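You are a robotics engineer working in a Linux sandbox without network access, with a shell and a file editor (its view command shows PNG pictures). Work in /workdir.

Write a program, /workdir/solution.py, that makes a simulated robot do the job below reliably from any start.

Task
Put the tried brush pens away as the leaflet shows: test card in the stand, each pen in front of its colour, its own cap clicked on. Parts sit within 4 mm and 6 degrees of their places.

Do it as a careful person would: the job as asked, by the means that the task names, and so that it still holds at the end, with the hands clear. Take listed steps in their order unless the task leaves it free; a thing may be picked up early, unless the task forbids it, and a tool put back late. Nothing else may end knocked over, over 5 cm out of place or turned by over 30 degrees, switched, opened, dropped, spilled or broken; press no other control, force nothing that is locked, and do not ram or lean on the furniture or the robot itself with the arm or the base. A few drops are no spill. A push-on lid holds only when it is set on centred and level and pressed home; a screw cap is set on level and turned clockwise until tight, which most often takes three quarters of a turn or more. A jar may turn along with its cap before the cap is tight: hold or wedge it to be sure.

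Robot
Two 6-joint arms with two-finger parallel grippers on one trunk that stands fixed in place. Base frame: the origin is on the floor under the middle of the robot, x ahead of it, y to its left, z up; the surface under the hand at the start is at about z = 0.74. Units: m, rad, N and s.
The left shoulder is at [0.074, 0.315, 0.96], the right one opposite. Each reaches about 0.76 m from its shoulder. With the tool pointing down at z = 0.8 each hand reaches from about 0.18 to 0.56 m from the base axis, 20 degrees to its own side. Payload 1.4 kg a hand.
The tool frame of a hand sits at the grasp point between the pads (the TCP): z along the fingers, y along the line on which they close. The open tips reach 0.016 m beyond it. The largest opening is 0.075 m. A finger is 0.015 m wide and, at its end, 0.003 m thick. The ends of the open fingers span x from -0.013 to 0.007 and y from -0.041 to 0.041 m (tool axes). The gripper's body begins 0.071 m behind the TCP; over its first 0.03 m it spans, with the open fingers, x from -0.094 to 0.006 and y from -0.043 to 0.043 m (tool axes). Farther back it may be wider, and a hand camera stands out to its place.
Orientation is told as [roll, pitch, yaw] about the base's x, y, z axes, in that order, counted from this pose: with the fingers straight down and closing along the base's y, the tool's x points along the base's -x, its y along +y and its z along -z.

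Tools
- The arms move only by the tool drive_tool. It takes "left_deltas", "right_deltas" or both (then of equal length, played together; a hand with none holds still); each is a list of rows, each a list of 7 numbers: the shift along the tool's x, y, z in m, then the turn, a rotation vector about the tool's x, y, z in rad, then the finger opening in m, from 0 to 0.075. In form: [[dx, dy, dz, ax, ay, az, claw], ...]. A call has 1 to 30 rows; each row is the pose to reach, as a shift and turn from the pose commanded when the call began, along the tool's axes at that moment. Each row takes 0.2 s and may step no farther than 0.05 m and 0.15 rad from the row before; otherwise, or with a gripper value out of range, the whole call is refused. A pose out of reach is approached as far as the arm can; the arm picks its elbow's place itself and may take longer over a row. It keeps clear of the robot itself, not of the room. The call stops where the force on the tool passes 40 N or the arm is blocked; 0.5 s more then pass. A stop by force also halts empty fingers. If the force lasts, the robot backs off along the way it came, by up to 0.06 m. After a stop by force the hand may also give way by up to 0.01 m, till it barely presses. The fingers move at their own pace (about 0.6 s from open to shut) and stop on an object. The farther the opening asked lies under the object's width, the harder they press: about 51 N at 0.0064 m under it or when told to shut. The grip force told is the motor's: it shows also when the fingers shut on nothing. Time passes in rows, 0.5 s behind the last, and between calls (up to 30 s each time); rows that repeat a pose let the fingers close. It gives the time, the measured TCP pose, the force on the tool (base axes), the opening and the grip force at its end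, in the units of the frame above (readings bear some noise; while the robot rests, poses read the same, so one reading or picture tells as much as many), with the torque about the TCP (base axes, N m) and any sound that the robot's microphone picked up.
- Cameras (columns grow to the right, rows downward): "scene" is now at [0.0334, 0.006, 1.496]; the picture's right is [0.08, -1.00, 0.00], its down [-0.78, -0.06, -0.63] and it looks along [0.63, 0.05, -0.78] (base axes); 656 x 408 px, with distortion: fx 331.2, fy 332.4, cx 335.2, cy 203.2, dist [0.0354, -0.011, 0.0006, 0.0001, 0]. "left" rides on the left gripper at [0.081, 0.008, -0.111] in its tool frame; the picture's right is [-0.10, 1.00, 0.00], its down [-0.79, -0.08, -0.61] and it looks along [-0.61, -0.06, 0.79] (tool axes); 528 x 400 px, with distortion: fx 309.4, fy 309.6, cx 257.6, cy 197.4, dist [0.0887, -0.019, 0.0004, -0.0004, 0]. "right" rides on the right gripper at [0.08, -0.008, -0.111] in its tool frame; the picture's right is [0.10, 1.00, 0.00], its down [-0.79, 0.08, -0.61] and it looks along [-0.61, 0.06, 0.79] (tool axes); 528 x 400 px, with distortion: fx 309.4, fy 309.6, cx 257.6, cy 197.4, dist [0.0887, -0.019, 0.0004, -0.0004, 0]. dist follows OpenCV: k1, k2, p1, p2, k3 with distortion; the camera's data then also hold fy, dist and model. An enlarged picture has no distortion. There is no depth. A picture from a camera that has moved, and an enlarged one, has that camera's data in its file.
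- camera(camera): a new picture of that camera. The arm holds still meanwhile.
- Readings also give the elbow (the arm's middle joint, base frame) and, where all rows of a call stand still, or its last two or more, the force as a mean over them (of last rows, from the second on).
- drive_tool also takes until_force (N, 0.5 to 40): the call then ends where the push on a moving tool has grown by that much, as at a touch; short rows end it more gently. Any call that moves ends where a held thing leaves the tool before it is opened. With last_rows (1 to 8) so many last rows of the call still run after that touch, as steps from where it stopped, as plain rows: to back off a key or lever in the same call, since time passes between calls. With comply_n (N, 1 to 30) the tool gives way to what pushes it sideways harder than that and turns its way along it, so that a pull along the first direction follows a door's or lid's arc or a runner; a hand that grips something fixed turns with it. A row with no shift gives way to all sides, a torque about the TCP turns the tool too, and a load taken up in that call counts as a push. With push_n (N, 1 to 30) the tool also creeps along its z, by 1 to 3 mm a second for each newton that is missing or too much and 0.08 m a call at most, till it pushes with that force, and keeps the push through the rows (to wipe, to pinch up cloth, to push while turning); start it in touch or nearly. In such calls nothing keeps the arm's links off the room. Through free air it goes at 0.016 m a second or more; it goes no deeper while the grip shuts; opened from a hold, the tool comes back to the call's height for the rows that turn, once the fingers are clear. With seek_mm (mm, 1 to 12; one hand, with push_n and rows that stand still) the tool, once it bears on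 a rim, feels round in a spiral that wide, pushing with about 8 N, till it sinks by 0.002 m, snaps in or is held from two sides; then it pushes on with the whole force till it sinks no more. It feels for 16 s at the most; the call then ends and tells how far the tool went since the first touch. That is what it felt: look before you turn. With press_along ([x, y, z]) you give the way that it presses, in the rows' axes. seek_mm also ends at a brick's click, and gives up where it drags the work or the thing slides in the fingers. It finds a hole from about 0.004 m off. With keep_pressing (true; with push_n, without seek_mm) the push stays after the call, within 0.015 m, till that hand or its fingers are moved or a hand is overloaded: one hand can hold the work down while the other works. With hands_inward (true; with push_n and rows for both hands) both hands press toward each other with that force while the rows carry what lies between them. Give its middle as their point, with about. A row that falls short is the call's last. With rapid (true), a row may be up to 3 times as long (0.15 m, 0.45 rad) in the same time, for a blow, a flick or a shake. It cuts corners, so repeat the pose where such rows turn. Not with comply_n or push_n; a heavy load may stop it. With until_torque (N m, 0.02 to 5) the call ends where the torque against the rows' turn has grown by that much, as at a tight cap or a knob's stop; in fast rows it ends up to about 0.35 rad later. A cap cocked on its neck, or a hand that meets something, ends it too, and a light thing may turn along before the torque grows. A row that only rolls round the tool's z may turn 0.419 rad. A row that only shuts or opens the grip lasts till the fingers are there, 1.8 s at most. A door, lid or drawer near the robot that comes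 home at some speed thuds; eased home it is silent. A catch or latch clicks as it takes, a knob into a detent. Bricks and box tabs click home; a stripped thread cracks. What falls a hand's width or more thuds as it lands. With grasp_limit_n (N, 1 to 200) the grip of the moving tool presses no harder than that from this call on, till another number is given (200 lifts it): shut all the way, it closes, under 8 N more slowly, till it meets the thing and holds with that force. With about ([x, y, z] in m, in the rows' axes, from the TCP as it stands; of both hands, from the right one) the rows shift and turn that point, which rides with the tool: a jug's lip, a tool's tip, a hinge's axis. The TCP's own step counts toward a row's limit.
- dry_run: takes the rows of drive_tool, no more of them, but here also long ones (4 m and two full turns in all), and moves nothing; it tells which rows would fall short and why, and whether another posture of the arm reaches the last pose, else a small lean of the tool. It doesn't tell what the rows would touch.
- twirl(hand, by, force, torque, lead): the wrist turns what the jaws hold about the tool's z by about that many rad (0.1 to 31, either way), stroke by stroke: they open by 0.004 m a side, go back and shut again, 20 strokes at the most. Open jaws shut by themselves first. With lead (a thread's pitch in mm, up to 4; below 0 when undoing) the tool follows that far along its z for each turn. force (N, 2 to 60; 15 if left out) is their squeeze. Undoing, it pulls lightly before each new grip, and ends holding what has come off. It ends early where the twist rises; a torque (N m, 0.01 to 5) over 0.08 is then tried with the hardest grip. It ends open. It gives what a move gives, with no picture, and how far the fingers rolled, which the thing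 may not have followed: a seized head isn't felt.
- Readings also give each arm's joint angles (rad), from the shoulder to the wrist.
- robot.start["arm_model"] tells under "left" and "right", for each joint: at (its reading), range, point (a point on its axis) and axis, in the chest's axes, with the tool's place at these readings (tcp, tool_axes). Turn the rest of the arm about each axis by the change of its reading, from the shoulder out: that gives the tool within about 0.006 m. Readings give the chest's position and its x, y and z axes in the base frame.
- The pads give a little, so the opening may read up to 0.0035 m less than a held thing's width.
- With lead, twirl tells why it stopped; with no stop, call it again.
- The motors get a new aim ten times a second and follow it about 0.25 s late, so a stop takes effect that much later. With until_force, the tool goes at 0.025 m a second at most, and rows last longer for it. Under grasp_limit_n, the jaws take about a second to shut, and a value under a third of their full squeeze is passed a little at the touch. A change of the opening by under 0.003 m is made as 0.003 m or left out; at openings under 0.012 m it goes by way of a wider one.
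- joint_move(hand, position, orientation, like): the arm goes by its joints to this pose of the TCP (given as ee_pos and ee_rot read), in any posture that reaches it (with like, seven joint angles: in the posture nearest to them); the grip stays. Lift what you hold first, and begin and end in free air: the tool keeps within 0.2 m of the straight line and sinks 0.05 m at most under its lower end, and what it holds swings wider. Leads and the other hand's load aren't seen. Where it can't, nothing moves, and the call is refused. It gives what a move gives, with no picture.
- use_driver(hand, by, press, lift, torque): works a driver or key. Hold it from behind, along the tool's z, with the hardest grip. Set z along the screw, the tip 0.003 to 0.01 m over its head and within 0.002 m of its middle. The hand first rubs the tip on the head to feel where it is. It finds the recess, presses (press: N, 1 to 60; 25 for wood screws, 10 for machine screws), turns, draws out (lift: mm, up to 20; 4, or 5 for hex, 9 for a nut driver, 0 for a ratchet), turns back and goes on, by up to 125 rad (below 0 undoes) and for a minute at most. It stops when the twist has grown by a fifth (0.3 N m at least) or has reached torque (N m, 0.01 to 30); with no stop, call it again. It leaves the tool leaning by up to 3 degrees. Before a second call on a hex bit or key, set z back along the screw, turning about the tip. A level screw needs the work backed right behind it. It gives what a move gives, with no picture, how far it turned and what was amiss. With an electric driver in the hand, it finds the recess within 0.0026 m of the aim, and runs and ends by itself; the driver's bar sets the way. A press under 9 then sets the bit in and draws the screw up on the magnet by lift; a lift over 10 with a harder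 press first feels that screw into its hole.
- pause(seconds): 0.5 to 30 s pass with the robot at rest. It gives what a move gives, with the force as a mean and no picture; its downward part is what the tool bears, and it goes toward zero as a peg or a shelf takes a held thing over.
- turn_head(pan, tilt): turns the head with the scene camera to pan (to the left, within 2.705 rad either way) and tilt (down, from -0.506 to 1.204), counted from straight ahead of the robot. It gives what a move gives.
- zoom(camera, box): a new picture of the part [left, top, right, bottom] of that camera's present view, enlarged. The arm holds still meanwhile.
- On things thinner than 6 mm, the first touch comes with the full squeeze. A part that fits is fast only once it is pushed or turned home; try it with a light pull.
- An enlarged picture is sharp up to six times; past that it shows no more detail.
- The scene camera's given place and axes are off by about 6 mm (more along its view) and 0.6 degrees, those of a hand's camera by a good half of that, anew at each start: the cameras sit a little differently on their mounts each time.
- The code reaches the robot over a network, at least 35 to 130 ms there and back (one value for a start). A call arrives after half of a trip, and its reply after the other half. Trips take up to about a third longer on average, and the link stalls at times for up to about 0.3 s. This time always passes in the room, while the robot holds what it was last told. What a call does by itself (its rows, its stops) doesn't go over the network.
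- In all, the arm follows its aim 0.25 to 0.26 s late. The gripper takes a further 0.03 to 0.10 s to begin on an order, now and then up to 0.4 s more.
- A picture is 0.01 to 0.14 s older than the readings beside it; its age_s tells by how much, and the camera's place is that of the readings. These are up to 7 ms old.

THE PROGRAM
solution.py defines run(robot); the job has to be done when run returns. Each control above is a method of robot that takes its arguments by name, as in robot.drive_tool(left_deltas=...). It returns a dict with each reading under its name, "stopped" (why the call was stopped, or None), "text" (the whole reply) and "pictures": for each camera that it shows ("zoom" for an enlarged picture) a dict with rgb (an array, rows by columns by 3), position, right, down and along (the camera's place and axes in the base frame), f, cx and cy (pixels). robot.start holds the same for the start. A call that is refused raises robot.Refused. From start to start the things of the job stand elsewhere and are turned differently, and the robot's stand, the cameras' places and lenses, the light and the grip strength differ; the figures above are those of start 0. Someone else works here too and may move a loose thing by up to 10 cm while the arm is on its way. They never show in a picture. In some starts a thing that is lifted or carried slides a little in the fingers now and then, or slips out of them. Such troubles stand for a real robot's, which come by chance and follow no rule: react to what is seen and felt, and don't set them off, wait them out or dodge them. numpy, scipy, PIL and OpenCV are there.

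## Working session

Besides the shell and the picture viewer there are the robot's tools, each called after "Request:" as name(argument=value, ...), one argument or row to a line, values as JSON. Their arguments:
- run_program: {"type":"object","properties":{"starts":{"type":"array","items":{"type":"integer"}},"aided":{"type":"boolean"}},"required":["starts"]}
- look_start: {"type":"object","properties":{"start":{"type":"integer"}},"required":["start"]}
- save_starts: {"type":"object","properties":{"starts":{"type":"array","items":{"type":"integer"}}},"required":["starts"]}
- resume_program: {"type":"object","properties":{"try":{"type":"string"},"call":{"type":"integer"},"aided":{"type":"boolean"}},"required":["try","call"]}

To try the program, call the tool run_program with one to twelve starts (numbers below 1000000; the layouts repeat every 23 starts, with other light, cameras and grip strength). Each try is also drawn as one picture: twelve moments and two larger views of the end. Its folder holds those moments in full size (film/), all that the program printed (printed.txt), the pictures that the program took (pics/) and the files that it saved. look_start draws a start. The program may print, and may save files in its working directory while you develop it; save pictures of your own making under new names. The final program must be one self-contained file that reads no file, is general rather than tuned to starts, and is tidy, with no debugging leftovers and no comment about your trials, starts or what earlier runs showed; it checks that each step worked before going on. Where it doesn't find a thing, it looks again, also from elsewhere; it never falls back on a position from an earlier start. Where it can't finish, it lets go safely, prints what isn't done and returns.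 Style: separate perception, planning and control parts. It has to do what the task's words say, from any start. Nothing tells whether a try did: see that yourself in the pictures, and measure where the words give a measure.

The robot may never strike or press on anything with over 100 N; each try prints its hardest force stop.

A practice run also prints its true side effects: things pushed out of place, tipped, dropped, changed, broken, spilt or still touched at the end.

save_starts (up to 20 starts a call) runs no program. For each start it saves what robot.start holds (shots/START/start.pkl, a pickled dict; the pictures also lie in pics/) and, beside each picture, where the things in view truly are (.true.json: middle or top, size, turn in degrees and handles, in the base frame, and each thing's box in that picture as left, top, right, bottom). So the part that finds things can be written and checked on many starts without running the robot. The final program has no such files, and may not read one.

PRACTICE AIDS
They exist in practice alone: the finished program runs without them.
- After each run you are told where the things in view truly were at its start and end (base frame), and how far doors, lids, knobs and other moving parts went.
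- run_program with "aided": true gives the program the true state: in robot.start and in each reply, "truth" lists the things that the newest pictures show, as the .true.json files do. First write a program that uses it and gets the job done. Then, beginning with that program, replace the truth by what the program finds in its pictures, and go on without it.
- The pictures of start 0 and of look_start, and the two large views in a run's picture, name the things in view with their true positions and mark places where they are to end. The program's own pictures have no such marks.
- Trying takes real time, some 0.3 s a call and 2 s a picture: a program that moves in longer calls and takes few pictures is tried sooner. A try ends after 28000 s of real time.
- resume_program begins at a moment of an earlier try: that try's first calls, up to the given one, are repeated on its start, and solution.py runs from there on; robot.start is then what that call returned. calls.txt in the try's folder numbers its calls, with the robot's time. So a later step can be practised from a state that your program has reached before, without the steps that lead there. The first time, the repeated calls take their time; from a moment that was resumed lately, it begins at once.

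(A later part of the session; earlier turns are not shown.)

```bash
cd /workdir; cat parts/40_control.py; cat src/dev.py; cat e12.py; cat lib.py
```

```text
# =============================================================================
# Control
# =============================================================================

ROW_TIME, ROW_SHIFT, ROW_TURN, CALL_ROWS = 0.2, 0.046, 0.14, 30
WRIST_LEAD = np.array([0.0, 0.0, 0.0, 0.15, 0.15, 0.15])


def timed_rows(arm, waypoints, speed):
    """Joints every ROW_TIME along some waypoints, easing in and out; the slower wrist leads."""
    waypoints = np.asarray(waypoints)
    dense = np.vstack([np.linspace(a, b, 8, endpoint=False) for a, b in zip(waypoints, waypoints[1:])]
                      + [waypoints[-1]])
    tools = arm.read_pose(dense)
    steps = gap(tools[:-1], tools[1:])
    way = np.r_[0, np.cumsum(np.maximum(norm(steps[:, :3]), norm(steps[:, 3:]) / 3) + 1e-9)]
    ramp = min(0.7, max(0.2, way[-1] / speed))
    duration = max(way[-1] / speed + ramp, 2 * ramp)
    clock = np.linspace(0, duration, 100)
    done = np.cumsum(np.minimum(np.minimum(clock, duration - clock) / ramp, 1.0))
    times = np.arange(1, math.ceil(duration / ROW_TIME) + 1) * ROW_TIME
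    return np.stack([np.interp(np.interp(times + lead, clock, done / done[-1] * way[-1]), way, dense[:, i])
                     for i, lead in enumerate(WRIST_LEAD)], 1)


class Hand:
    """One arm with its gripper: what it reads, what it was told and where it should be."""

    def __init__(self, rig, name):
        self.rig, self.name, self.arm = rig, name, Arm(name)
        self.read(rig.robot.start)
        self.command, self.goal = self.joints, self.joints
        self.command_known = False
        self.opening = WIDE_OPEN
        self.heading = np.zeros(6)
        self.lags = [[band] * 3 for band in (0.002, 0.005, 0.003, 0.010, 0.009, 0.008)]
        self.load, self.grip = None, None

    def read(self, reply):
        self.joints = self.arm.joints_in(reply)
        self.width = reply[self.name + "_width"]
        self.force = np.array(reply[self.name + "_ft_force"])

    @property
    def tool(self):
        return self.arm.tool(self.joints)

    @property
    def dead_band(self):
        """How far each joint stops short of its command, as lately seen."""
        return np.array([np.median(lags[-15:]) for lags in self.lags])

    def send(self, rows, **options):
        """Command rows of joints; tells why the robot stopped, or None."""
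        steps = gap(*(self.arm.read_pose(q) for q in (np.vstack([self.command, rows[:-1]]), rows)))
        counts = np.ceil(np.maximum(norm(steps[:, :3]) / ROW_SHIFT, norm(steps[:, 3:]) / ROW_TURN) + 1e-9)
        rows = np.vstack([np.linspace(a, b, int(count) + 1)[1:]
                          for a, b, count in zip([self.command, *rows], rows, counts)])
        first = 0
        for _ in rows:
            some = rows[first:first + CALL_ROWS]
            if not len(some):
                break
            deltas = gap(np.eye(4), inverse(self.arm.read_pose(self.command)) @ self.arm.read_pose(some))
            deltas = deltas[np.maximum.accumulate(norm(deltas[:, 3:])) < 2.6]
            table = [[*map(float, delta), float(self.opening)] for delta in deltas]
            reply = self.rig.call("drive_tool", **{self.name + "_deltas": table}, **options)
            first += len(deltas)
            self.command = rows[first - 1]
            if reply["stopped"] or "out of reach" in reply["text"]:
                for hand in self.rig.hands.values():
                    hand.command, hand.goal, hand.command_known = hand.joints, hand.joints, False
                    hand.heading = np.zeros(6)
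                return reply["stopped"] or "it cannot get there"
        return None

    def anchor(self):
        """Make the command known again, by a joint move on the spot."""
        tool = self.arm.read_pose(self.goal)
        orientation = Rotation.from_matrix(tool[:3, :3] @ TOOL_DOWN).as_euler("xyz")
        with contextlib.suppress(Setback):
            self.rig.call("joint_move", hand=self.name, position=tool[:3, 3].tolist(),
                          orientation=orientation.tolist(), like=self.arm.joint_list(self.goal))
            self.command, self.command_known, self.heading = self.goal, True, np.zeros(6)

    def follow(self, legs, speed, rest=4, **options):
        """Go along legs of joint waypoints, leading each joint by its dead band."""
        wanted = np.vstack([timed_rows(self.arm, leg, speed) for leg in legs])
        rows, band, last = [], self.dead_band, self.goal.copy()
        far = abs(wanted[-1] - legs[-1][0]) > 0.05
        for q in wanted:
            moving = abs(q - last) > 0.0007
            self.heading = np.where(moving, np.sign(q - last), self.heading)
            last = np.where(moving, q, last)
            rows.append(q + self.heading * band)
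        self.goal = wanted[-1]
        stopped = self.send(np.array(rows + rows[-1:] * rest), **options)
        if stopped is None and rest >= 4:
            for i in np.flatnonzero(far):
                self.lags[i].append(np.clip((self.command - self.joints)[i] * self.heading[i], 0, 0.02))
        return stopped

    def line(self, q, tool):
        """Joint waypoints of the straight way from some joints to a tool pose."""
        start = self.arm.tool(q)
        shares = np.linspace(0, 1, 3 + int(travel_between(start, tool) / 0.01))
        waypoints, room = self.arm.solve(between(start, tool, shares))
        if room[1:].min() < min(room[0], 0.0) - 0.02:
            raise Setback("out of the %s hand's reach" % self.name)
        return np.vstack([q, waypoints[1:]])

    def glide(self, tools, speed=0.06, rest=4):
        """Go straight from where the tool should be to a pose, or to several in turn."""
        legs = []
        for tool in np.reshape(tools, (-1, 4, 4)):
            legs.append(self.line(legs[-1][-1] if legs else self.goal, tool))
        return self.follow(legs, speed, rest)

    def miss(self, point=(0.0, 0.0, 0.0)):
        """The shift of a point of the tool that is left to the goal."""
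        return self.arm.jacobian(self.joints, point)[:3] @ (self.goal - self.joints)

    def settle(self, point=(0.0, 0.0, 0.0), tolerance=0.0015):
        """Shake off friction with a fading tremor, if a point of the tool is not at its goal."""
        if norm(self.miss(point)) > tolerance:
            fading = np.r_[np.linspace(1, 0.15, 6) * (-1) ** np.arange(6), 0, 0]
            self.heading = np.zeros(6)
            self.send(self.goal + np.outer(fading, 1.5 * self.dead_band))

    def sway(self, point, shifts, speed=0.03):
        """Lead a point of the tool through some shifts from its goal, mostly by the soft wrist."""
        slopes = self.arm.jacobian(self.goal, point)[:3]
        yielding = slopes / Arm.STIFFNESS
        stops = self.goal + np.vstack([np.zeros(3), shifts]) @ np.linalg.solve(yielding @ slopes.T, yielding)
        stops = np.clip(stops, np.minimum(Arm.LOW + 0.015, self.goal), np.maximum(Arm.HIGH - 0.015, self.goal))
        return self.follow(list(zip(stops, stops[1:])), speed)

    def push(self, point, force, rows=3):
        """Raise the push of a point of the tool, which is at its goal, to a force."""
        command = self.goal + self.arm.strain(self.goal, point, force)
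        self.heading = np.zeros(6)
        return self.send(np.vstack([np.linspace(self.command, command, rows + 1)[1:], command]))

    def set_opening(self, opening, **options):
        self.opening = opening
        return self.send(np.array([self.command] * 2), **options)

    def holds(self, kind):
        return self.opening == 0 and max(kind.width - 0.005, 0.0008) < self.width < kind.width + 0.003


class Rig:
    """The robot's two hands and three cameras."""

    def __init__(self, robot):
        self.robot = robot
        self.hands = {name: Hand(self, name) for name in HANDS}
        self.lenses = robot.start["pictures"]
        self.whites = {name: white_of([picture]) for name, picture in self.lenses.items()}
        self.head = picture_pose(self.lenses["scene"])
        self.head_error = np.eye(4)
        self.reply = robot.start
        self.sounds = []

    def call(self, control, **arguments):
        try:
            self.reply = getattr(self.robot, control)(**arguments)
        except self.robot.Refused as refusal:
            raise Setback("%s was refused: %s" % (control, refusal))
        if self.reply.get("heard"):
            self.sounds.append(str(self.reply["heard"]))
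        for hand in self.hands.values():
            if hand.name + "_joint angles" in self.reply:
                hand.read(self.reply)
        return self.reply

    def turn_head(self, pan, tilt):
        self.call("turn_head", pan=pan, tilt=tilt)
        self.head = picture_pose(self.call("camera", camera="scene")["pictures"]["scene"])

    def other(self, hand):
        return self.hands["left" if hand.name == "right" else "right"]

    def camera_pose(self, camera):
        if camera == "scene":
            return self.head @ self.head_error
        return self.hands[camera].arm.camera(self.hands[camera].joints)

    def look(self, camera, points, margin=0.01, screen=Shape()):
        """A view of some points with a margin round them, as large as the camera gives it."""
        lens = self.lenses[camera]
        size = np.array(lens["rgb"].shape[1::-1])
        local = place(inverse(self.camera_pose(camera)), points)
        pixels = project_with_lens(lens, local)
        spare = margin * lens["f"] / max(local[:, 2].min(), 0.05)
        low, high = np.clip(pixels.min(0) - spare, 0, size), np.clip(pixels.max(0) + spare, 0, size)
        half = np.maximum((high - low) / 2, size / 12)
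        middle = np.clip((low + high) / 2, half, size - half)
        box = [int(round(v)) for v in (*(middle - half), *(middle + half))]
        picture = self.call("zoom", camera=camera, box=box)["pictures"]["zoom"]
        for hand in self.hands.values():
            shape = gripper(hand.width).at(hand.tool)
            screen += shape if hand.name == camera else arm_shape(hand.arm, hand.joints, hand.width)
        return View(picture, self.camera_pose(camera), self.whites[camera], screen, camera)


# ---- development only
import faulthandler, pickle, time, traceback, os
faulthandler.dump_traceback_later(WATCH, exit=True)
np.set_printoptions(precision=4, suppress=True, linewidth=170)
LOG = dict(views=[], calls=[], n=0)
_call, _look = Rig.call, Rig.look
def call(self, control, **kw):
    LOG['n'] += 1
    t = time.time(); r = _call(self, control, **kw)
    LOG['calls'].append(dict(q={h.name: h.joints for h in self.hands.values()}, n=LOG['n'], control=control, kw=kw, real=time.time() - t, tag=LOG.get('tag'), r={k: v for k, v in r.items() if k != 'pictures'}))
    for x in r.get('truth') or []: LOG.setdefault('truth', {})[x['name']] = x
    if 'pictures' in r and 'zoom' in r['pictures']: LOG['pic'] = {k: v for k, v in r['pictures']['zoom'].items() if k != 'rgb'}
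    return r
def look(self, camera, points, margin=0.01, screen=Shape()):
    v = _look(self, camera, points, margin, screen)
    LOG['views'].append(dict(n=LOG['n'], camera=camera, pic=LOG['pic'], frame=v.frame, white=self.whites[camera], screen=(v.screen.solids, v.screen.balls), tag=LOG.get('tag'),
                             joints={h.name: h.joints for h in self.hands.values()}, widths={h.name: h.width for h in self.hands.values()},
                             errors={h.name: h.arm.errors for h in self.hands.values()}, truth=self.reply.get('truth'), loads={h.name: (h.load.name, h.grip) for h in self.hands.values() if h.load}))
    v.n = LOG['n']
    return v
Rig.call, Rig.look = call, look
def dump(): pickle.dump(LOG, open('log.pkl', 'wb'))
class _P(pickle.Pickler):
    def persistent_id(self, o):
        if isinstance(o, type) and globals().get(o.__name__) is o and o.__module__ == __name__: return o.__name__
        for k in ('PEN', 'CAP', 'CARD'):
            if o is globals().get(k, self): return k
class _U(pickle.Unpickler):
    def persistent_load(self, k): return globals()[k]
def save_state(job, name):
    robot = job.rig.robot; job.rig.robot = None
    with open('state_%s.pkl' % name, 'wb') as f: _P(f).dump((job, LOG['n']))
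    job.rig.robot = robot
    note('state', name)
def load_state(robot, path):
    job, LOG['n'] = _U(open(path, 'rb')).load(); job.rig.robot = robot
    return job

def true_of(part): return LOG.get('truth', {}).get({'pen': '%s brush pen', 'cap': '%s pen cap', 'card': 'pen test card%.0s'}[part.kind.name] % part.colour)
def off(job, part, frame):
    x = true_of(part); st = LOG.get('truth', {}).get('pink pen stand')
    if not x or not st: return ''
    W = pose(np.eye(3), np.array(st['centre']) + [-0.0178, 0, 0.02]) @ inverse(job.stand)
    mid = CARD.middle if part.kind is CARD else np.array([0, 0, part.kind.length / 2])
    return 'err%s tilt %.1f/%s' % (((place(W @ frame, mid) - x['centre']) * 1e3).round().astype(int), np.degrees(np.arccos(min(1, (W @ frame)[2, 2]))), x['tilt'])
def desc(H, part=None):
    p = pinched_at(H); t = inverse(H)
    if part.kind is CARD: return 'y%.0f z%.0f a%.1f f%+.0f' % (p[1] * 1e3, p[2] * 1e3, np.degrees(np.arctan2(t[1, 2], -t[2, 2])), t[0, 1])
    return 'phi%.0f s%.0f' % (np.degrees(np.arctan2(H[0, 2], H[2, 2])), place(inverse(H), PAD)[2] * 1e3)
NOTES = open('notes.txt', 'w')
def note(*a):
    t = [c['r']['time'] for c in LOG['calls'][-5:] if 'time' in c['r']]
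    print('#%d %.0fs' % (LOG['n'], t[-1] if t else 0), *a, file=NOTES, flush=True)
def mm(v): return (np.asarray(v) * 1e3).round(1)

_send = Hand.send
def send(self, rows, **o):
    r = _send(self, rows, **o); LOG.setdefault('sends', []).append(dict(n=LOG['n'], hand=self.name, rows=np.array(rows), q=self.joints, goal=self.goal, o=o, known=self.command_known)); return r
Hand.send = send
_run = run
def run(robot):
    LOG['card'] = 1
    try: _run(robot)
    except Exception: print(traceback.format_exc()[-400:]); note(traceback.format_exc()[-900:])
    finally: dump()
import glob,pickle,sys,json,time
for _f in sorted(glob.glob('/workdir/parts/*.py')): exec(compile(open(_f).read(),_f,'exec'))
np.set_printoptions(precision=4,suppress=True,linewidth=170)
from PIL import Image
def load_log(run):
    d=sorted(glob.glob('/workdir/runs/%s*'%run),key=len)[0];L=pickle.load(open(d+'/log.pkl','rb'));L['dir']=d;return L
def view_of(L,e):
    F=sorted(glob.glob(L['dir']+'/pics/*_zoom.png'),key=lambda f:int(f.split('/')[-1].split('_')[0]));f=F[[x['n'] for x in L['views']].index(e['n'])-len(L['views'])]
    v=View(dict(e['pic'],rgb=np.array(Image.open(f).convert('RGB'))),e['frame'],e['white'],Shape(*e['screen']),e['camera']);v.n=e['n'];return v
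def show(views,marks=None,out='/tmp/m.png',cols=3,scale=0.8):
    ims=[]
    for k,v in enumerate(views):
        im=np.ascontiguousarray((v.rgb*235).clip(0,255).astype('u1'))
        if marks:
            for P,c in marks(k,v):
                for p in v.project(np.reshape(P,(-1,3))):
                    if abs(p).max()<5000: cv2.circle(im,tuple((p*8).round().astype(int)),9,c,-1,cv2.LINE_AA,3)
        cv2.putText(im,str(getattr(v,'n',k)),(3,16),0,0.55,(255,0,255),1);ims.append(cv2.resize(im,None,fx=scale,fy=scale,interpolation=cv2.INTER_AREA))
    h=max(i.shape[0] for i in ims);w=max(i.shape[1] for i in ims);M=np.zeros((h*((len(ims)+cols-1)//cols),w*min(cols,len(ims)),3),'u1')
    for k,i in enumerate(ims): M[k//cols*h:k//cols*h+i.shape[0],k%cols*w:k%cols*w+i.shape[1]]=i
    cv2.imwrite(out,M[...,::-1])
import os
if os.path.exists('/tmp/m.png'): os.remove('/tmp/m.png')
class _U(pickle.Unpickler):
    def persistent_load(self,k): return globals()[k]
def load_job(run,name='known'):
    d=sorted(glob.glob('/workdir/runs/%s*'%run),key=len)[0];return _U(open(d+'/state_%s.pkl'%name,'rb')).load()[0]
```

```bash
cd /workdir; cat parts/50_setup.py
```

```text
# =============================================================================
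# The job
# =============================================================================

STAND_CORNERS = box_corners([STAND_FRONT, -STAND_LENGTH / 2, 0], [STAND_BACK, STAND_LENGTH / 2, 0])[::2]
STAND_RANGE = box_corners([0.38, -0.35, STAND_Z], [0.8, 0.42, STAND_Z])
STAND = block([STAND_FRONT, -STAND_LENGTH / 2, TABLE_Z - STAND_Z], [STAND_BACK, STAND_LENGTH / 2, 0], 0.01)
TILES = [box_corners([x - 0.19, y - 0.26, TABLE_Z], [x + 0.19, y + 0.26, 0.8])
         for x, y in ((0.52, 0.38), (0.44, -0.17), (0.72, -0.3), (0.38, 0.15), (0.45, -0.48), (0.75, 0.45))]
MOST_SETBACKS = 12


class Part:
    """A pen, a cap or the card: where it rests (None if held or lost) and its seat in the stand."""

    def __init__(self, kind, colour):
        self.kind, self.colour = kind, colour
        self.name = "card" if kind is CARD else "%s %s" % (colour, kind.name)
        self.frame, self.seat = None, None
        self.placed = False
        self.failed_picks, self.setbacks, self.trouble = [], 0, "not begun"

    def set_back(self, trouble):
        self.setbacks, self.trouble = self.setbacks + 1, str(trouble)

    @property
    def due(self):
        return not self.placed and self.setbacks < MOST_SETBACKS

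    @property
    def corners(self):
        return place(self.frame, self.kind.corners)


class Workplace:
    """The robot at its table: what stands where, and moving about between it."""

    def __init__(self, robot):
        self.rig = Rig(robot)
        self.random = np.random.default_rng(1)
        self.stand = None
        self.card = Part(CARD, "any")
        self.pens, self.caps = ([Part(kind, colour) for colour in COLOURS] for kind in (PEN, CAP))
        self.parts = [self.card, *self.pens, *self.caps]
        self.furniture = {"unknown": Shape(hull(box_corners([0.25, -0.7, TABLE_Z], [1.0, 0.7, 0.87])))}
        self.boards = {}

    def things(self, without=None):
        """The shape of all that is on the table."""
        resting = [part.kind.shape.at(part.frame) for part in self.parts
                   if part.frame is not None and part is not without]
        return sum([*self.furniture.values(), *resting], Shape())

    def things_in_stand(self):
        return sum([part.kind.shape.at(part.frame) for part in self.parts if part.placed], Shape())

    def loads(self):
        return sum([hand.load.kind.shape.at(hand.tool @ hand.grip) for hand in self.rig.hands.values() if hand.load],
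                   Shape())

    def obstacles(self, hand):
        other = self.rig.other(hand)
        shape = ROOM + self.things() + arm_shape(other.arm, other.joints, other.width)
        return shape + other.load.kind.shape.at(other.tool @ other.grip) if other.load else shape

    def carried(self, hand):
        shape = gripper(max(hand.width, hand.opening))
        return shape + hand.load.kind.shape.at(hand.grip) if hand.load else shape

    # ---- moving about

    def travel(self, hand, goal, rest=4, opening=None):
        """Take a hand through free air to some joints; an empty other hand makes way."""
        other = self.rig.other(hand)
        if not hand.command_known:
            hand.anchor()
        if not other.load and clearance(hand.arm, goal, self.carried(hand),
                                        arm_shape(other.arm, other.joints, other.width)) < 0.025:
            self.park(other)
        if opening is not None:
            hand.opening = opening
        route = find_path(hand.arm, hand.goal, goal, self.carried(hand), self.obstacles(hand), self.random)
        stopped = hand.follow(list(zip(route, route[1:])), 0.2, rest)
        if stopped:
            raise Setback("the %s hand was stopped on its way: %s" % (hand.name, stopped))

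    def park(self, hand):
        side = hand.arm.side
        goal = hand.arm.solve(pointing([0.2, 0.52 * side, 1.0], 0.9 * side, math.pi / 2))[0]
        if joint_distance(goal, hand.goal) > 0.02:
            self.travel(hand, goal, rest=0)
            hand.command_known = False

    def park_hands(self):
        """Park both hands, the higher one first unless it is hemmed in."""
        first, second = sorted(self.rig.hands.values(), key=lambda hand: -hand.tool[2, 3])
        with contextlib.suppress(Setback):
            self.park(first)
        self.park(second)
        self.park(first)

    # ---- getting to know the place

    def find_stand(self):
        rig = self.rig
        stand = locate_stand(rig.look("scene", STAND_RANGE))
        if stand is None:
            raise Setback("the stand is not in sight")
        view = rig.look("scene", place(stand, STAND_CORNERS), 0.02)
        register_on_stand(view, stand, 0.01, 0.01, (0.004, 0.003, 0.002))
        rig.head_error = inverse(rig.head) @ view.frame
        self.stand = stand
        view = rig.look("scene", place(stand, box_corners([0.08, -0.26, -0.04], [0.3, 0.4, 0.16])), 0.0)
        self.furniture.update(stand=STAND.at(stand), leaflet=LEAFLET.at(find_leaflet(view, stand)[0]))

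    def calibrate_hand(self, hand):
        """Learn how an arm truly stands from its camera's sightings of the stand."""
        rig, arm = self.rig, hand.arm
        corners = place(self.stand, STAND_CORNERS)
        outline = place(self.stand, np.vstack([HOLES, HOLES[1:5] + [SLOT_X, 0, 0]]))
        sightings = []
        for _ in range(16):
            options = viewpoints(arm, rig.lenses[hand.name], outline, self.carried(hand), self.obstacles(hand),
                                 self.random, (0.2, 0.4), 0.025 if len(sightings) > 1 else 0.045, 30000)
            if not len(options):
                continue
            self.travel(hand, options[most_telling(arm, [s[0] for s in sightings], options, self.stand)], rest=6)
            view = rig.look(hand.name, corners, 0.015 if len(sightings) > 1 else 0.05)
            sighting = sight_stand(view, self.stand)
            if sighting is not None:
                sightings.append((hand.joints, *sighting))
                calibrate(arm, sightings)
                if len(sightings) >= 7:
                    return
        raise Setback("the %s camera does not find the stand" % hand.name)

    def views_of(self, tiles):
        """Each tile of the table with a view of it: from the head, and then from a hand."""
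        for tile in tiles:
            yield tile, self.rig.look("scene", tile, 0.03)
        for tile in tiles:
            view = self.second_view((tile + 3 * tile.mean(0)) / 4, 0.25)
            if view:
                yield tile, view

    def find_card(self):
        """Find the card in its rest, and from its colours where each part belongs."""
        for tile, view in self.views_of([TILES[i] for i in (2, 1, 4, 5, 0)]):
            frame, score = find_card(view, tile.min(0)[:2], tile.max(0)[:2])
            if score < 0.7:
                continue
            view = self.rig.look(view.camera, place(frame, CARD.corners), 0.05)
            frame, score = find_card(view, frame[:2, 3] - 0.05, frame[:2, 3] + 0.05)
            frame, fit = measure([view], CARD, "any", card_guess(frame))
            colours = CARD.colours(frame, view)
            if colours and fit.support > 0.6:
                self.card.frame = frame
                self.card.seat = card_in_slot(1, 0.0, SLOT_DEPTH)
                self.furniture["card rest"] = CARD_REST.at(frame)
                for pen, cap in zip(self.pens, self.caps):
                    pen.seat = pose(position=HOLES[colours.index(pen.colour)] - HOLE_DEPTH * UP)
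                    cap.seat = shifted(pen.seat, PEN.body * UP)
                return
        self.card.set_back("it is not in sight")

    def decoys(self, part):
        """The shape of what else shows a part's colour."""
        others = [other.kind.shape.at(other.frame) for other in self.parts if other is not part
                  and other.frame is not None and other.colour in (part.colour, "any")]
        return sum(others, self.furniture["leaflet"])

    def spot(self, parts):
        """Rough frames for lost pens and caps; for those found only."""
        found = {}
        for _, view in self.views_of(TILES) if parts else ():
            for part in parts:
                best = found.get(part, (0.3,))[0]
                if best < 0.65:
                    for score, frames in find_cylinders(view, part.kind, part.colour, self.decoys(part))[:1]:
                        score *= 1.0 if view.shows(place(frames[0], 1.1 * part.kind.corners)).all() else 0.7
                        if score > best:
                            found[part] = (score, frames)
            if len(found) == len(parts) and (view.camera != "scene" or min(s for s, _ in found.values()) >= 0.65):
                break
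        return {part: frames for part, (_, frames) in found.items()}

    def second_view(self, points, margin):
        """A view of some points from a hand that looks across the head's line of sight; or None."""
        middle, options = points.mean(0), []
        for hand in self.rig.hands.values():
            if hand.load is None:
                q = viewpoints(hand.arm, self.rig.lenses[hand.name], points, self.carried(hand),
                               self.obstacles(hand), self.random, (0.17, 0.4), 0.03, 6000)
                sights = hand.arm.camera(q)[:, :3, 3] - middle
                apart = norm(np.cross(unit(sights), unit(self.rig.head[:3, 3] - middle)))
                merit = np.minimum(apart, 0.65) - norm(sights) + 0.5 * unit(sights)[:, 2]
                options += zip(merit - 0.2 * joint_distance(q, hand.joints), [hand] * len(q), q)
        if not options:
            return None
        _, hand, q = max(options, key=lambda option: option[0])
        self.travel(hand, q)
        return self.rig.look(hand.name, points, margin)

    def seek(self, parts):
        """Find lost pens and caps, each from the head and from a hand."""
        self.park_hands()
        rough, groups = {}, []
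        for kind in PEN, CAP:
            rough.update(self.spot([part for part in parts if part.kind is kind]))
            for part, frames in rough.items():
                part.frame = frames[0]
        for part in rough:
            group = next((group for group in groups
                          if norm(group[0].corners.mean(0) - part.corners.mean(0)) < 0.14), None)
            groups.append([part]) if group is None else group.append(part)
        clouds = [np.vstack([part.corners for part in group]) for group in groups]
        overviews = [self.rig.look("scene", points, 0.03) for points in clouds]
        self.find_boards()
        for group, points, overview in zip(groups, clouds, overviews):
            views = [view for view in (overview, self.second_view(points, 0.02)) if view]
            for part in group:
                frame, quality = pin_down(views, part.kind, part.colour, rough[part], self.random)
                part.frame = frame if quality > 0.9 else None
                note('seek', part.name, '%.2f' % quality, off(self, part, frame) if frame is not None else '')  #D
        for part in parts:
            if part.frame is None:
                part.set_back("it is not in sight")

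    def find_boards(self):
        """Find the pen rest and the peg board, at first under their parts."""
        for name, board, parts in (("pen rest", PEN_REST, self.pens), ("peg board", PEG_BOARD, self.caps)):
            middles = [part.corners.mean(0) for part in parts if part.frame is not None and not part.placed]
            near = self.boards.get(name, np.median(middles, axis=0) if middles else None)
            if near is not None:
                view = self.rig.look("scene", box_corners(near - [0.12, 0.2, 0], near + [0.12, 0.2, 0]), 0.02)
                frame, score = board.find(view, near, 0.12)
                if score > 0.4:
                    self.boards[name], self.furniture[name] = frame[:3, 3] + TABLE_Z * UP, board.shape.at(frame)

    def look_at_stand(self, stand):
        points = np.vstack([STAND_CORNERS, place(card_in_slot(1, 0.0, SLOT_DEPTH), CARD.corners)])
        contents = self.things_in_stand().at(stand @ inverse(self.stand))
        return self.rig.look("scene", place(stand, points), 0.02, contents + self.loads())

    def track_stand(self, guess=None):
        """Follow the stand, and what is in it, from where it was or from a guess; tells whether it is there."""
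        guess = self.stand if guess is None else guess
        stand = follow_stand(self.look_at_stand(guess), guess)
        note('stand', stand is not None and mm(gap(self.stand, stand)[[0, 1, 5]]))  #D
        if stand is not None:
            self.stand, self.furniture["stand"] = stand, STAND.at(stand)
            for part in self.parts:
                if part.placed:
                    part.frame = stand @ part.seat
        return stand is not None

    def check_stand(self):
        """With the hands out of the way, find the stand where it was, or by its holes or its card."""
        self.park_hands()
        if self.track_stand():
            return
        view = self.rig.look("scene", STAND_RANGE)
        guess = locate_stand(view)
        if guess is None and self.card.placed:
            near, height = self.card.frame[:2, 3], self.card.frame[2, 3]
            guess = find_card(view, near - 0.12, near + 0.12, height)[0] @ inverse(self.card.seat)
        if guess is not None:
            self.track_stand(guess)

    def check_placed(self):
        """See from the head that what was put away stands in its place."""
        view = self.look_at_stand(self.stand)
        placed = [part for part in self.parts if part.placed]
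        for part in placed:
            if part.kind is not CARD:
                if not part.kind.shows_seated(part.frame, view, part.colour):
                    part.frame, part.placed = None, False
            elif placed == [part]:
                view.screen = Shape()
                guess = Guess(part.frame, part.frame, [0.001, 0.004, 0.01], [0.06, 0.06, 0.01])
                frame, fit = measure([view], CARD, "any", guess, self.random)
                part.placed = fit.support > 0.5 and norm(place(frame, CARD.corners) - part.corners).max() < 0.008
                note('  card', '%.2f' % fit.support, mm(fit.x[:6]), mm(norm(place(frame, CARD.corners) - part.corners).max()))  #D
                part.frame = part.frame if part.placed else frame if fit.support > 0.5 else None
            if not part.placed:
                part.set_back("it did not stay there")
                note('NOT SEATED', part.name)  #D

    def survey(self):
        """See from the head that all parts still are where they were; seek the others."""
        self.check_stand()
        self.check_placed()
        for parts in self.pens, self.caps:
            resting = [part for part in parts if part.frame is not None and not part.placed]
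            if resting:
                view = self.rig.look("scene", np.vstack([part.corners for part in resting]), 0.02)
                for part in resting:
                    if (view.shows(part.corners).all()
                            and likeness([view], part.kind, part.colour, part.frame[None])[0] < 0.3):
                        part.frame = None
        if self.card.frame is None and self.card.due:
            self.find_card()
        lost = [part for part in self.pens + self.caps if part.frame is None and part.due]
        if lost:
            self.seek(lost)

    def calibrate(self):
        """Find the stand, and tie both arms to it."""
        self.park_hands()
        self.find_stand()
        stand = self.stand
        for hand in self.rig.hands.values():
            self.calibrate_hand(hand)
            self.park(hand)
        self.check_stand()
        if travel_between(stand, self.stand) > 0.002:
            raise Setback("the stand was moved")

    def get_to_know(self):
        """Calibrate, with the head turned if need be, and find all the parts."""
        for pans in [], [], [0.0], [0.3], [-0.3]:
            try:
                for pan in pans:
                    self.rig.turn_head(pan, 0.85)
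                self.calibrate()
                break
            except TROUBLES as trouble:
                note('SETBACK', trouble)  #D
                reason = trouble
        else:
            raise reason
        for _ in range(3):
            with contextlib.suppress(*TROUBLES):
                self.survey()
            if all(part.frame is not None for part in self.parts):
                break
        if self.card.seat is None:
            raise Setback("the card is not in sight")
        del self.furniture["unknown"]
```

```bash
cd /workdir; head -c 29000 parts/60_job.py
```

```text
class Job(Workplace):
    """Taking, passing on and mounting the parts."""

    def plan_for(self, part):
        arms = {name: hand.arm for name, hand in self.rig.hands.items()}
        things = self.things(without=part)
        return Plan(arms, part.kind, self.stand @ part.seat, ROOM + things, self.middle,
                    free_spots(part.kind, free_place(part.kind, self.stand, things)))

    @property
    def middle(self):
        """Where the hands meet."""
        return np.array([self.stand[0, 3] - 0.18, 0.0, 0.95])

    def holder(self, part):
        return next((hand for hand in self.rig.hands.values() if hand.load is part), None)

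    def check_hold(self, hand):
        if not hand.holds(hand.load.kind):
            raise Setback("the %s is not in the %s hand" % (hand.load.name, hand.name))

    # ---- short moves

    def move(self, hand, tool, speed=0.05, rest=4):
        """Take a hand straight to a pose."""
        stopped = hand.glide(tool, speed, rest)
        if stopped:
            raise Setback("the %s hand was stopped: %s" % (hand.name, stopped))

    def close_in(self, hand, entry, tool):
        """Bring open fingers along their length to an entry pose, on to a pose, and shut them."""
        self.move(hand, backed(entry, 0.028))
        hand.settle()
        self.move(hand, entry, 0.04)
        note('  close_in', hand.name, 'miss', mm(hand.miss()))  #D
        if norm(hand.miss()) > 0.007:
            raise Setback("the %s hand's fingers have met something" % hand.name)
        if travel_between(entry, tool) > 0.002:
            self.move(hand, tool, 0.03)
        hand.set_opening(0.0)

    def withdraw(self, hand):
        """Draw a hand out of a tight place: back, up or both, as it stays clearest."""
        tool, shape, obstacles = hand.tool, self.carried(hand), self.obstacles(hand)
        ways = np.array([shifted(backed(tool, back), up * UP) for back, up in
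                         ((STANDOFF, 0), (0.035, 0), (0, 0.045), (0.03, 0.03), (0.015, 0.03), (0.02, 0), (0, 0.02))])
        stages = np.array([between(tool, way, [0.2, 0.4, 0.7, 1.0]) for way in ways])
        merit = shape.clearance(stages, obstacles, 0.012).sum(1) - 0.0005 * np.arange(len(ways))
        self.move(hand, ways[np.argmax(merit + np.minimum(hand.arm.solve(stages)[1].min(1), 0))], rest=0)

    def let_go(self, hand, opening):
        """Open the fingers and draw them back."""
        hand.load = None
        hand.set_opening(opening)
        way = backed(hand.tool, STANDOFF)
        if hand.arm.solve(way)[1] > 0:
            self.move(hand, way, rest=0)
        else:
            self.withdraw(hand)

    # ---- looking at held parts

    def look_at_load(self, hand, camera, slack):
        view = self.rig.look(camera, place(hand.tool @ hand.grip, hand.load.kind.corners), 0.02)
        view.slack = slack
        return view

    def measure_grip(self, hand, views):
        """Measure how a part lies between the pads, with the hand's camera and some other views."""
        part = hand.load
        if part.kind is not CARD:
            views = [self.look_at_load(hand, hand.name, 0.0003), *views]
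        frame = hand.tool @ HANDLINGS[part.kind].squared(hand.grip)
        results = []
        for width, random in ((1.0, None), (3.0, self.random)):
            guess = Guess(frame, hand.tool, [0.004 * width, 0.0005, 0.004 * width], [0.012, 0.06 * width, 0.012])
            results.append(measure(views, part.kind, part.colour, guess, random))
            if results[-1][1].support > 0.65:
                break
        frame, fit = max(results, key=lambda result: result[1].count)
        note('  grip', desc(hand.grip, part), '->', desc(inverse(hand.tool) @ frame, part), len(results), '%.2f' % fit.support, off(self, part, frame))  #D
        if fit.support < 0.35:
            raise Setback("the %s does not show in the %s hand" % (part.name, hand.name))
        hand.grip = inverse(hand.tool) @ frame

    def watch(self, holder, points, directions):
        """Bring the free hand to where it sees some points from about one of some directions.

        It stays out of the holder's way down and back. Returns the cameras to look with.
        """
        hand, middle = self.rig.other(holder), points.mean(0)
        seated = shifted(holder.tool, -0.045 * UP)
        later = [arm_shape(holder.arm, holder.arm.solve(tool)[0], 0.04) for tool in (seated, backed(seated, STANDOFF))]
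        q = viewpoints(hand.arm, self.rig.lenses[hand.name], points, self.carried(hand),
                       sum(later, self.obstacles(hand)), self.random, (0.14, 0.42), 0.035, 12000)
        if not len(q):
            return [holder.name, "scene"]
        eyes = hand.arm.camera(q)[:, :3, 3]
        merit = ((unit(eyes - middle) @ np.transpose(directions)).max(1) - 2.5 * norm(eyes - middle)
                 - 0.2 * joint_distance(q, hand.joints))
        screen = arm_shape(holder.arm, holder.joints, holder.width) + self.things()
        best = np.argsort(-merit)[:60]
        hidden = np.array([screen.hides(eye, points, 0.003).mean() for eye in eyes[best]])
        self.travel(hand, q[best[np.argmax(merit[best] - 2 * hidden)]])
        return [holder.name, "scene", hand.name]

    def sight_over_stand(self, hand, cameras, points):
        """The pose of a held part, measured against the stand near some points."""
        part, views = hand.load, []
        expected = hand.tool @ hand.grip
        for camera in cameras:
            view = self.rig.look(camera, points, 0.012 if camera == "scene" else 0.04, self.things_in_stand())
            register_near(view, self.stand, points.mean(0), part.kind.shape.at(expected))
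            views.append(view)
        results = []
        for width, random in ((1.0, None), (3.0, self.random)):
            guess = Guess(expected, hand.tool, [0.003 * width, 0.002, 0.003 * width], [0.008, 0.03 * width, 0.008])
            results.append(measure(views, part.kind, part.colour, guess, random))
            if results[-1][1].support > 0.65:
                break
        frame, fit = max(results, key=lambda result: result[1].count)
        note('  sight', ' '.join('%s%.1f:%d/%d' % (v.camera[0], v.slack * 1e3, a.sum(), s.sum()) for v, a, s in zip(views, fit.agree, fit.sought)), len(results), mm(fit.x[:6]), off(self, part, frame))  #D
        if fit.support < 0.35:
            raise Setback("the %s does not show in the %s hand" % (part.name, hand.name))
        return frame

    def take_aim(self, hand, cameras, points):
        """Correct a grip by a sighting over the stand; tells whether it was about as planned."""
        planned, hand.grip = hand.grip, inverse(hand.tool) @ self.sight_over_stand(hand, cameras, points)
        return travel_between(inverse(planned), inverse(hand.grip)) < 0.012

    # ---- the steps

    def look_closely(self, part, hand, overview):
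        """Measure a resting part anew, from the hand that is about to take it."""
        if part.kind is CARD:
            view = self.rig.look("scene", part.corners, 0.03)
            frame, fit = measure([view], CARD, "any", card_guess(part.frame))
            found = fit.support > 0.5 or not view.shows(place(part.frame, CARD.squares)).sum() > 1
        else:
            others = sum([other.kind.shape.at(other.frame) for other in self.pens + self.caps
                          if other.frame is not None and other is not part], Shape())
            view = self.rig.look(hand.name, part.corners, 0.02, others)
            if others.hides(view.eye, place(part.frame, [part.kind.middle]), 0.002)[0]:
                return
            view.slack, overview.slack = 0.0003, 0.003
            frame, quality = pin_down([view, overview], part.kind, part.colour, [part.frame], self.random)
            found = quality > 1.0 and likeness([view], part.kind, part.colour, frame[None])[0] > 0.4
        note('  seen', found, frame is not None and (mm(frame[:3, 3] - part.frame[:3, 3]), off(self, part, frame)))  #D
        part.frame = frame if found else None
        if not found:
            raise Setback("the %s is not where it was" % part.name)

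    def pick(self, part, plan):
        """Take a part from where it rests, after a close look."""
        hands, seen_by = self.rig.hands, None
        overview = self.rig.look("scene", part.corners, 0.02)
        for looks_left in (3, 2, 1, 0):
            way = plan.best_pick(part.frame, {name: hands[name].joints for name in HANDS}, part.failed_picks)
            if way is None:
                raise Setback("no way to take the %s" % part.name)
            hand = hands[way.hand]
            standoffs = backed(way.entry, np.array([[1.0], [0.8], [0.6]]) * STANDOFF)
            standoff = standoffs[np.argmax(np.minimum(hand.arm.solve(standoffs)[1], 0.01))]
            if seen_by is hand and travel_between(hand.tool, standoff) < 0.035:
                break
            self.travel(hand, hand.arm.solve(standoff)[0], opening=way.opening)
            if looks_left < 2 and seen_by is hand:
                break
            self.look_closely(part, hand, overview)
            seen_by = hand
        note('pick', part.name, hand.name, '%.2f' % way.cost, desc(way.grip, part), '%.3f' % way.opening, 'dip %.0f' % np.degrees(np.arcsin(-way.tool[2, 2])))  #D
        hand.opening = way.opening
        part.failed_picks.append(way.tool)
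        frame, part.frame = part.frame, None
        self.close_in(hand, way.entry, way.tool)
        hand.load, hand.grip = part, inverse(hand.tool) @ (way.tool @ way.grip if part.kind is CARD else frame)
        self.check_hold(hand)
        if travel_between(way.tool, way.exit) > 0.002:
            self.move(hand, way.exit, 0.03)
        if part.kind is CARD and in_rest(frame):
            self.furniture["card rest"] = CARD_REST.at(hand.tool @ hand.grip)
        lifted = shifted(hand.tool, np.array([[LIFT], [0.03]]) * UP)
        self.move(hand, lifted[np.argmax(np.minimum(hand.arm.solve(lifted)[1], 0.0))])
        self.check_hold(hand)
        self.measure_grip(hand, [self.look_at_load(hand, "scene", 0.003)])
        part.failed_picks.clear()

    def hand_over(self, giver, new_grip):
        """Pass a part to the other hand; tells whether the arms can meet for it."""
        part, taker = giver.load, self.rig.other(giver)
        handling = HANDLINGS[part.kind]
        joints = find_meeting(giver.arm, taker.arm, handling, giver.grip, new_grip, self.middle,
                              ROOM + self.things(), self.random)
        if joints is None:
            return False
        self.travel(giver, joints[0])
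        self.check_hold(giver)
        tool, planned = taker.arm.tool(joints[1]), giver.grip
        overview = self.look_at_load(giver, "scene", 0.003)
        self.travel(taker, taker.arm.solve(backed(tool, STANDOFF))[0], opening=handling.wide)
        view = self.look_at_load(giver, "scene" if part.kind is CARD else taker.name, 0.002)
        self.measure_grip(giver, [view, overview])
        if travel_between(giver.tool @ planned @ inverse(new_grip), giver.tool @ giver.grip @ inverse(new_grip)) > 0.02:
            return True
        frame = giver.tool @ giver.grip
        if part.kind is not CARD:
            view.slack = 0.0003
            frame = measure([view], part.kind, part.colour, Guess(frame, tool, 0.0018, 0.006))[0]
        tool = handling.nearest_tool(frame, new_grip, tool)
        self.close_in(taker, tool, tool)
        if not taker.holds(part.kind):
            self.let_go(taker, handling.wide)
            raise Setback("the %s hand missed the %s" % (taker.name, part.name))
        taker.load, taker.grip = part, inverse(taker.tool) @ frame
        self.let_go(giver, handling.wide)
        self.check_hold(taker)
        cameras = ["scene"] if part.kind is CARD else ["scene", giver.name]
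        self.measure_grip(taker, [self.look_at_load(taker, camera, 0.003) for camera in cameras])
        return True

    def set_down(self, hand, tool):
        """Lower a held part onto the table, to a pose of the tool, and let it go."""
        part = hand.load
        self.travel(hand, hand.arm.solve(shifted(tool, 0.03 * UP))[0])
        self.move(hand, shifted(tool, -0.001 * UP), 0.03)
        part.frame = None if part.kind is CARD else tool @ hand.grip
        self.let_go(hand, HANDLINGS[part.kind].wide)

    def put_down(self, hand, tool):
        """Set a part on the table where the tool's pose has it, to take it anew."""
        spot = tool @ hand.grip
        self.travel(hand, hand.arm.solve(shifted(tool, 0.03 * UP))[0])
        self.check_hold(hand)
        self.measure_grip(hand, [self.look_at_load(hand, "scene", 0.003)])
        self.set_down(hand, HANDLINGS[hand.load.kind].nearest_tool(spot, hand.grip, tool))
        return True

    def hover(self, hand, tool):
        """Bring a held part to over the stand; tells whether the stand has stayed meanwhile."""
        planned, q = self.stand, hand.arm.solve(tool)[0]
        self.travel(hand, q)
        hidden = not self.track_stand()
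        if hidden:
            self.check_stand()
        stayed = travel_between(planned, self.stand) < 0.008
        if hidden and stayed:
            self.travel(hand, q)
        self.check_hold(hand)
        return stayed

    def start_afresh(self, hand):
        """Before another try at the stand, see that it is still there."""
        hand.anchor()
        if not self.track_stand():
            raise Setback("the stand is not where it was")

    def mount(self, hand, tool):
        """Lower a pen into its hole or a cap onto its pen, and leave it there."""
        part = hand.load
        handling = HANDLINGS[part.kind]

        def at(height, aside=np.zeros(3)):
            return handling.nearest_tool(shifted(self.stand @ part.seat, height * UP + aside), hand.grip, tool)

        def height():
            return (hand.tool @ hand.grip - self.stand @ part.seat)[2, 3]

        if not self.hover(hand, at(handling.entry + 0.012)):
            return True
        points = place(self.stand @ part.seat, box_corners([-0.008, -0.008, 0.002], [0.008, 0.008, 0.045]))
        points += handling.entry * UP
        cameras = self.watch(hand, points, [hand.tool[:3, 1], -hand.tool[:3, 1]])
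        self.rig.sounds.clear()
        low = handling.entry - 0.009 if part.kind is PEN else 0.008
        for attempt in range(8):
            if not self.take_aim(hand, cameras, points):
                return True
            aside = 0.0012 * (attempt > 1) * about(2, 2.4 * attempt)[0]
            self.move(hand, at(handling.entry + 0.006, aside), 0.03)
            hand.settle(hand.grip[:3, 3], 0.002)
            miss = hand.miss(hand.grip[:3, 3])  #D
            self.move(hand, at(low, aside), 0.025)
            note('  down', mm(miss), mm(hand.miss(hand.grip[:3, 3])), hand.force)  #D
            self.check_hold(hand)
            if height() < low + 0.005:
                self.move(hand, shifted(hand.tool, (0.002 - height()) * UP), 0.03)
                note('  deep', mm(height()), hand.force)  #D
                if height() < 0.01 and (part.kind is PEN or self.click_on(hand)):
                    break
            self.move(hand, shifted(hand.tool, (handling.entry + 0.009 - height()) * UP), 0.04)
            self.start_afresh(hand)
        else:
            raise Setback("the %s does not go into its place" % part.name)
        part.frame, part.placed = self.stand @ part.seat, True
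        self.let_go(hand, handling.loose)
        note('  left', true_of(part) and (true_of(part)['centre'], true_of(part)['tilt']))  #D
        return True

    def slot_in(self, hand, tool):
        """Work the card into the slot, the corner under the hand first, and leave it there."""
        card, handling = hand.load, HANDLINGS[CARD]
        side = 1.0 if pinched_at(hand.grip)[1] >= 0 else -1.0
        lean = -turn_of((inverse(self.stand) @ tool @ hand.grip)[:3, :3])[1]
        corners = np.outer([side, -side], [0, CARD_LENGTH / 2, 0])
        tilted, deep = (handling.TILT, handling.INSET), min(0.7 * depth_at(lean), 0.006)

        def at(*arguments):
            return self.stand @ card_in_slot(side, lean, *arguments) @ inverse(hand.grip)

        def aimed():
            """Hold the near corner over the slot; False if the grip calls for a new plan."""
            for sighting in range(4):
                before = place(hand.grip, corners[0])
                if not self.take_aim(hand, cameras, points) and not sighting:
                    return False
                self.move(hand, at(-0.007, *tilted), 0.03)
                if norm(place(hand.grip, corners[0]) - before) < 0.003:
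                    break
            return True

        def levelled_in():
            """With the near corner in, slide it to the slot's end and lower the far one."""
            for press in (0.0005, 0.0015, 0.0025, None):
                self.check_hold(hand)
                self.track_stand()
                self.take_aim(hand, cameras, points)
                ends = place(inverse(self.stand) @ hand.tool @ hand.grip, corners)
                inside = -ends[:, 2] > 0.0008
                note('  depths', '%.0f' % np.degrees(lean), mm(-ends[:, 2]), mm(ends[:, 0] - SLOT_X))  #D
                if inside[1] or not inside[0] or press is None:
                    return inside.all() and abs(ends[:, 0] - SLOT_X).max() < 0.003
                self.move(hand, [at(deep, 0.8 * handling.TILT, -press), at(deep, -0.008, 0.0005 - press)], 0.02)
                hand.settle(tolerance=0.0)

        if not self.hover(hand, at(-0.012, *tilted)):
            return True
        points = place(self.stand, box_corners([0, -0.06 * side, 0], [SLOT_X, side * CARD_LENGTH / 2, 0.115]))
        cameras = self.watch(hand, points, [self.stand[:3, :3] @ unit([-0.55, -0.75 * side, 0.35])])
        cameras.remove(hand.name)
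        hand.anchor()
        self.move(hand, at(-0.012, *tilted), 0.03)
        for widening in (1.0, 1.15, 1.3) * 3:
            if not aimed():
                return True
            self.move(hand, at(-0.003, *tilted), 0.02, rest=0)
            hand.sway(place(hand.grip, corners[0]), handling.SWEEPS * [widening, 1, 1] @ self.stand[:3, :3].T)
            if levelled_in():
                break
            self.move(hand, shifted(hand.tool, 0.016 * (hand.tool @ hand.grip)[:3, 2]), 0.03)
            self.move(hand, at(-0.012, *tilted), 0.03, rest=0)
            self.start_afresh(hand)
            self.move(hand, at(-0.012, *tilted), 0.03)
        else:
            raise Setback("the card does not go into the slot")
        if depth_at(lean) > 0.01:
            self.move(hand, at(depth_at(lean)), 0.03)
        if lean > 0.03:
            upright = self.stand @ card_in_slot(side, -0.015, min(depth_at(lean) + 0.003, SLOT_DEPTH))
            hand.set_opening(handling.wide)
            self.rig.look(cameras[-1], points, 0.03)  #D
            self.move(hand, handling.follow_through(hand.arm, upright, hand.grip, lean), 0.025)
            self.rig.look(cameras[-1], points, 0.03); note('  through', true_of(card) and (true_of(card)['centre'], true_of(card)['tilt']), hand.force)  #D
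        card.frame, card.placed = self.stand @ card.seat, True
        self.let_go(hand, handling.wide)
        return True

    def click_on(self, hand):
        """Press the cap down, ever harder, until it clicks; tells whether it did."""
        def clicked():
            return any("snap" in sound or "click" in sound for sound in self.rig.sounds)

        for force in (10, 16, 21, 26, 31):
            if clicked() or hand.push(hand.grip[:3, 3], -force * UP):
                break
            note('  press', force, hand.force, self.rig.sounds, true_of(hand.load) and (true_of(hand.load)['centre'], true_of(hand.load)['tilt']))  #D
        hand.push(hand.grip[:3, 3], 0 * UP)
        return clicked()

    def recover(self):
        """After a setback: give up what is no longer held, and get the hands clear."""
        for hand in self.rig.hands.values():
            with contextlib.suppress(*TROUBLES):
                if hand.load and not hand.holds(hand.load.kind):
                    hand.load = None
                if not hand.load and hand.opening == 0:
                    hand.set_opening(0.03)
                if self.carried(hand).clearance(hand.tool, self.obstacles(hand)) < 0.01:
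                    self.withdraw(hand)

    def advance(self, hand):
        """Take the next step with the part in a hand."""
        part = hand.load
        steps = {"mount": self.slot_in if part.kind is CARD else self.mount,
                 "hand over": self.hand_over, "put down": self.put_down}
        for _, step, target in self.plan_for(part).next_steps(hand.name, hand.grip)[:8]:
            note(step, hand.name, '%.2f' % _, desc(target if step == 'hand over' else hand.grip, part))  #D
            if steps[step](hand, target):
                return
        raise Setback("no way on with the %s" % part.name)

    def put_away(self, part):
        """Take a part, and bring it step by step to its place, as far as that goes."""
        patience = MOST_SETBACKS if part.kind is CARD else part.setbacks + 4
        for step in range(20):
            hand = self.holder(part)
            if (step and hand is None) or part.setbacks >= patience:
                break
            try:
                self.advance(hand) if hand else self.pick(part, self.plan_for(part))
            except TROUBLES as trouble:
                note('SETBACK', trouble, '' if isinstance(trouble, Setback) else traceback.format_exc()[-600:])  #D
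                part.set_back(trouble)
                self.recover()
        else:
            part.set_back("it does not stay in the grip")
        note('DONE', part.name, part.placed, true_of(part) and (true_of(part)['centre'], true_of(part)['tilt']))  #D

    def empty_hands(self):
        """Put down what the hands still hold."""
        for hand in list(self.rig.hands.values()) * 3:
            if hand.load:
                try:
                    point = free_place(hand.load.kind, self.stand, self.things())
                    self.set_down(hand, way_down(hand.arm, hand.load.kind, hand.grip, point,
                                                 ROOM + self.things(), self.random))
                except TROUBLES:
                    self.recover()
        if any(hand.load for hand in self.rig.hands.values()):
            raise Setback("a hand cannot put down what it holds")

    def next_part(self):
        """The card, then the pens, then the caps, and of each the easiest first; None at the end."""
        due = [part for part in [self.card, *self.pens] if part.due]
        due += [cap for pen, cap in zip(self.pens, self.caps) if cap.due and pen.placed]
        return min(due, default=None, key=lambda part: (
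            (CARD, PEN, CAP).index(part.kind), part.setbacks // 3,
            part.frame is None or part.frame[2, 2] < 0.9, -part.seat[1, 3]))

    def work(self):
        """Put the parts away one by one, with a look round before and after each."""
        failures = 0
        for _ in range(80):
            try:
                self.empty_hands()
                self.survey()
            except TROUBLES as trouble:
                note('SETBACK in survey', trouble, '' if isinstance(trouble, Setback) else traceback.format_exc()[-600:])  #D
                failures += 1
                if failures > 10:
                    raise
                self.recover()
                continue
            part = self.next_part()
            if part is None:
                return
            save_state(self, '%d' % LOG['n'])  #D
            if part.frame is not None:
                self.put_away(part)


def run(robot):
    job = Job(robot)
    for step in job.get_to_know, job.work:
        try:
            step()
        except TROUBLES as trouble:
            print("Stopped:", trouble)
            break
    for step in job.empty_hands, job.park_hands:
        with contextlib.suppress(*TROUBLES):
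            step()
    for part in job.parts:
        if not part.placed:
            print("Not done: the %s is not in its place (%s)." % (part.name, part.trouble))
```

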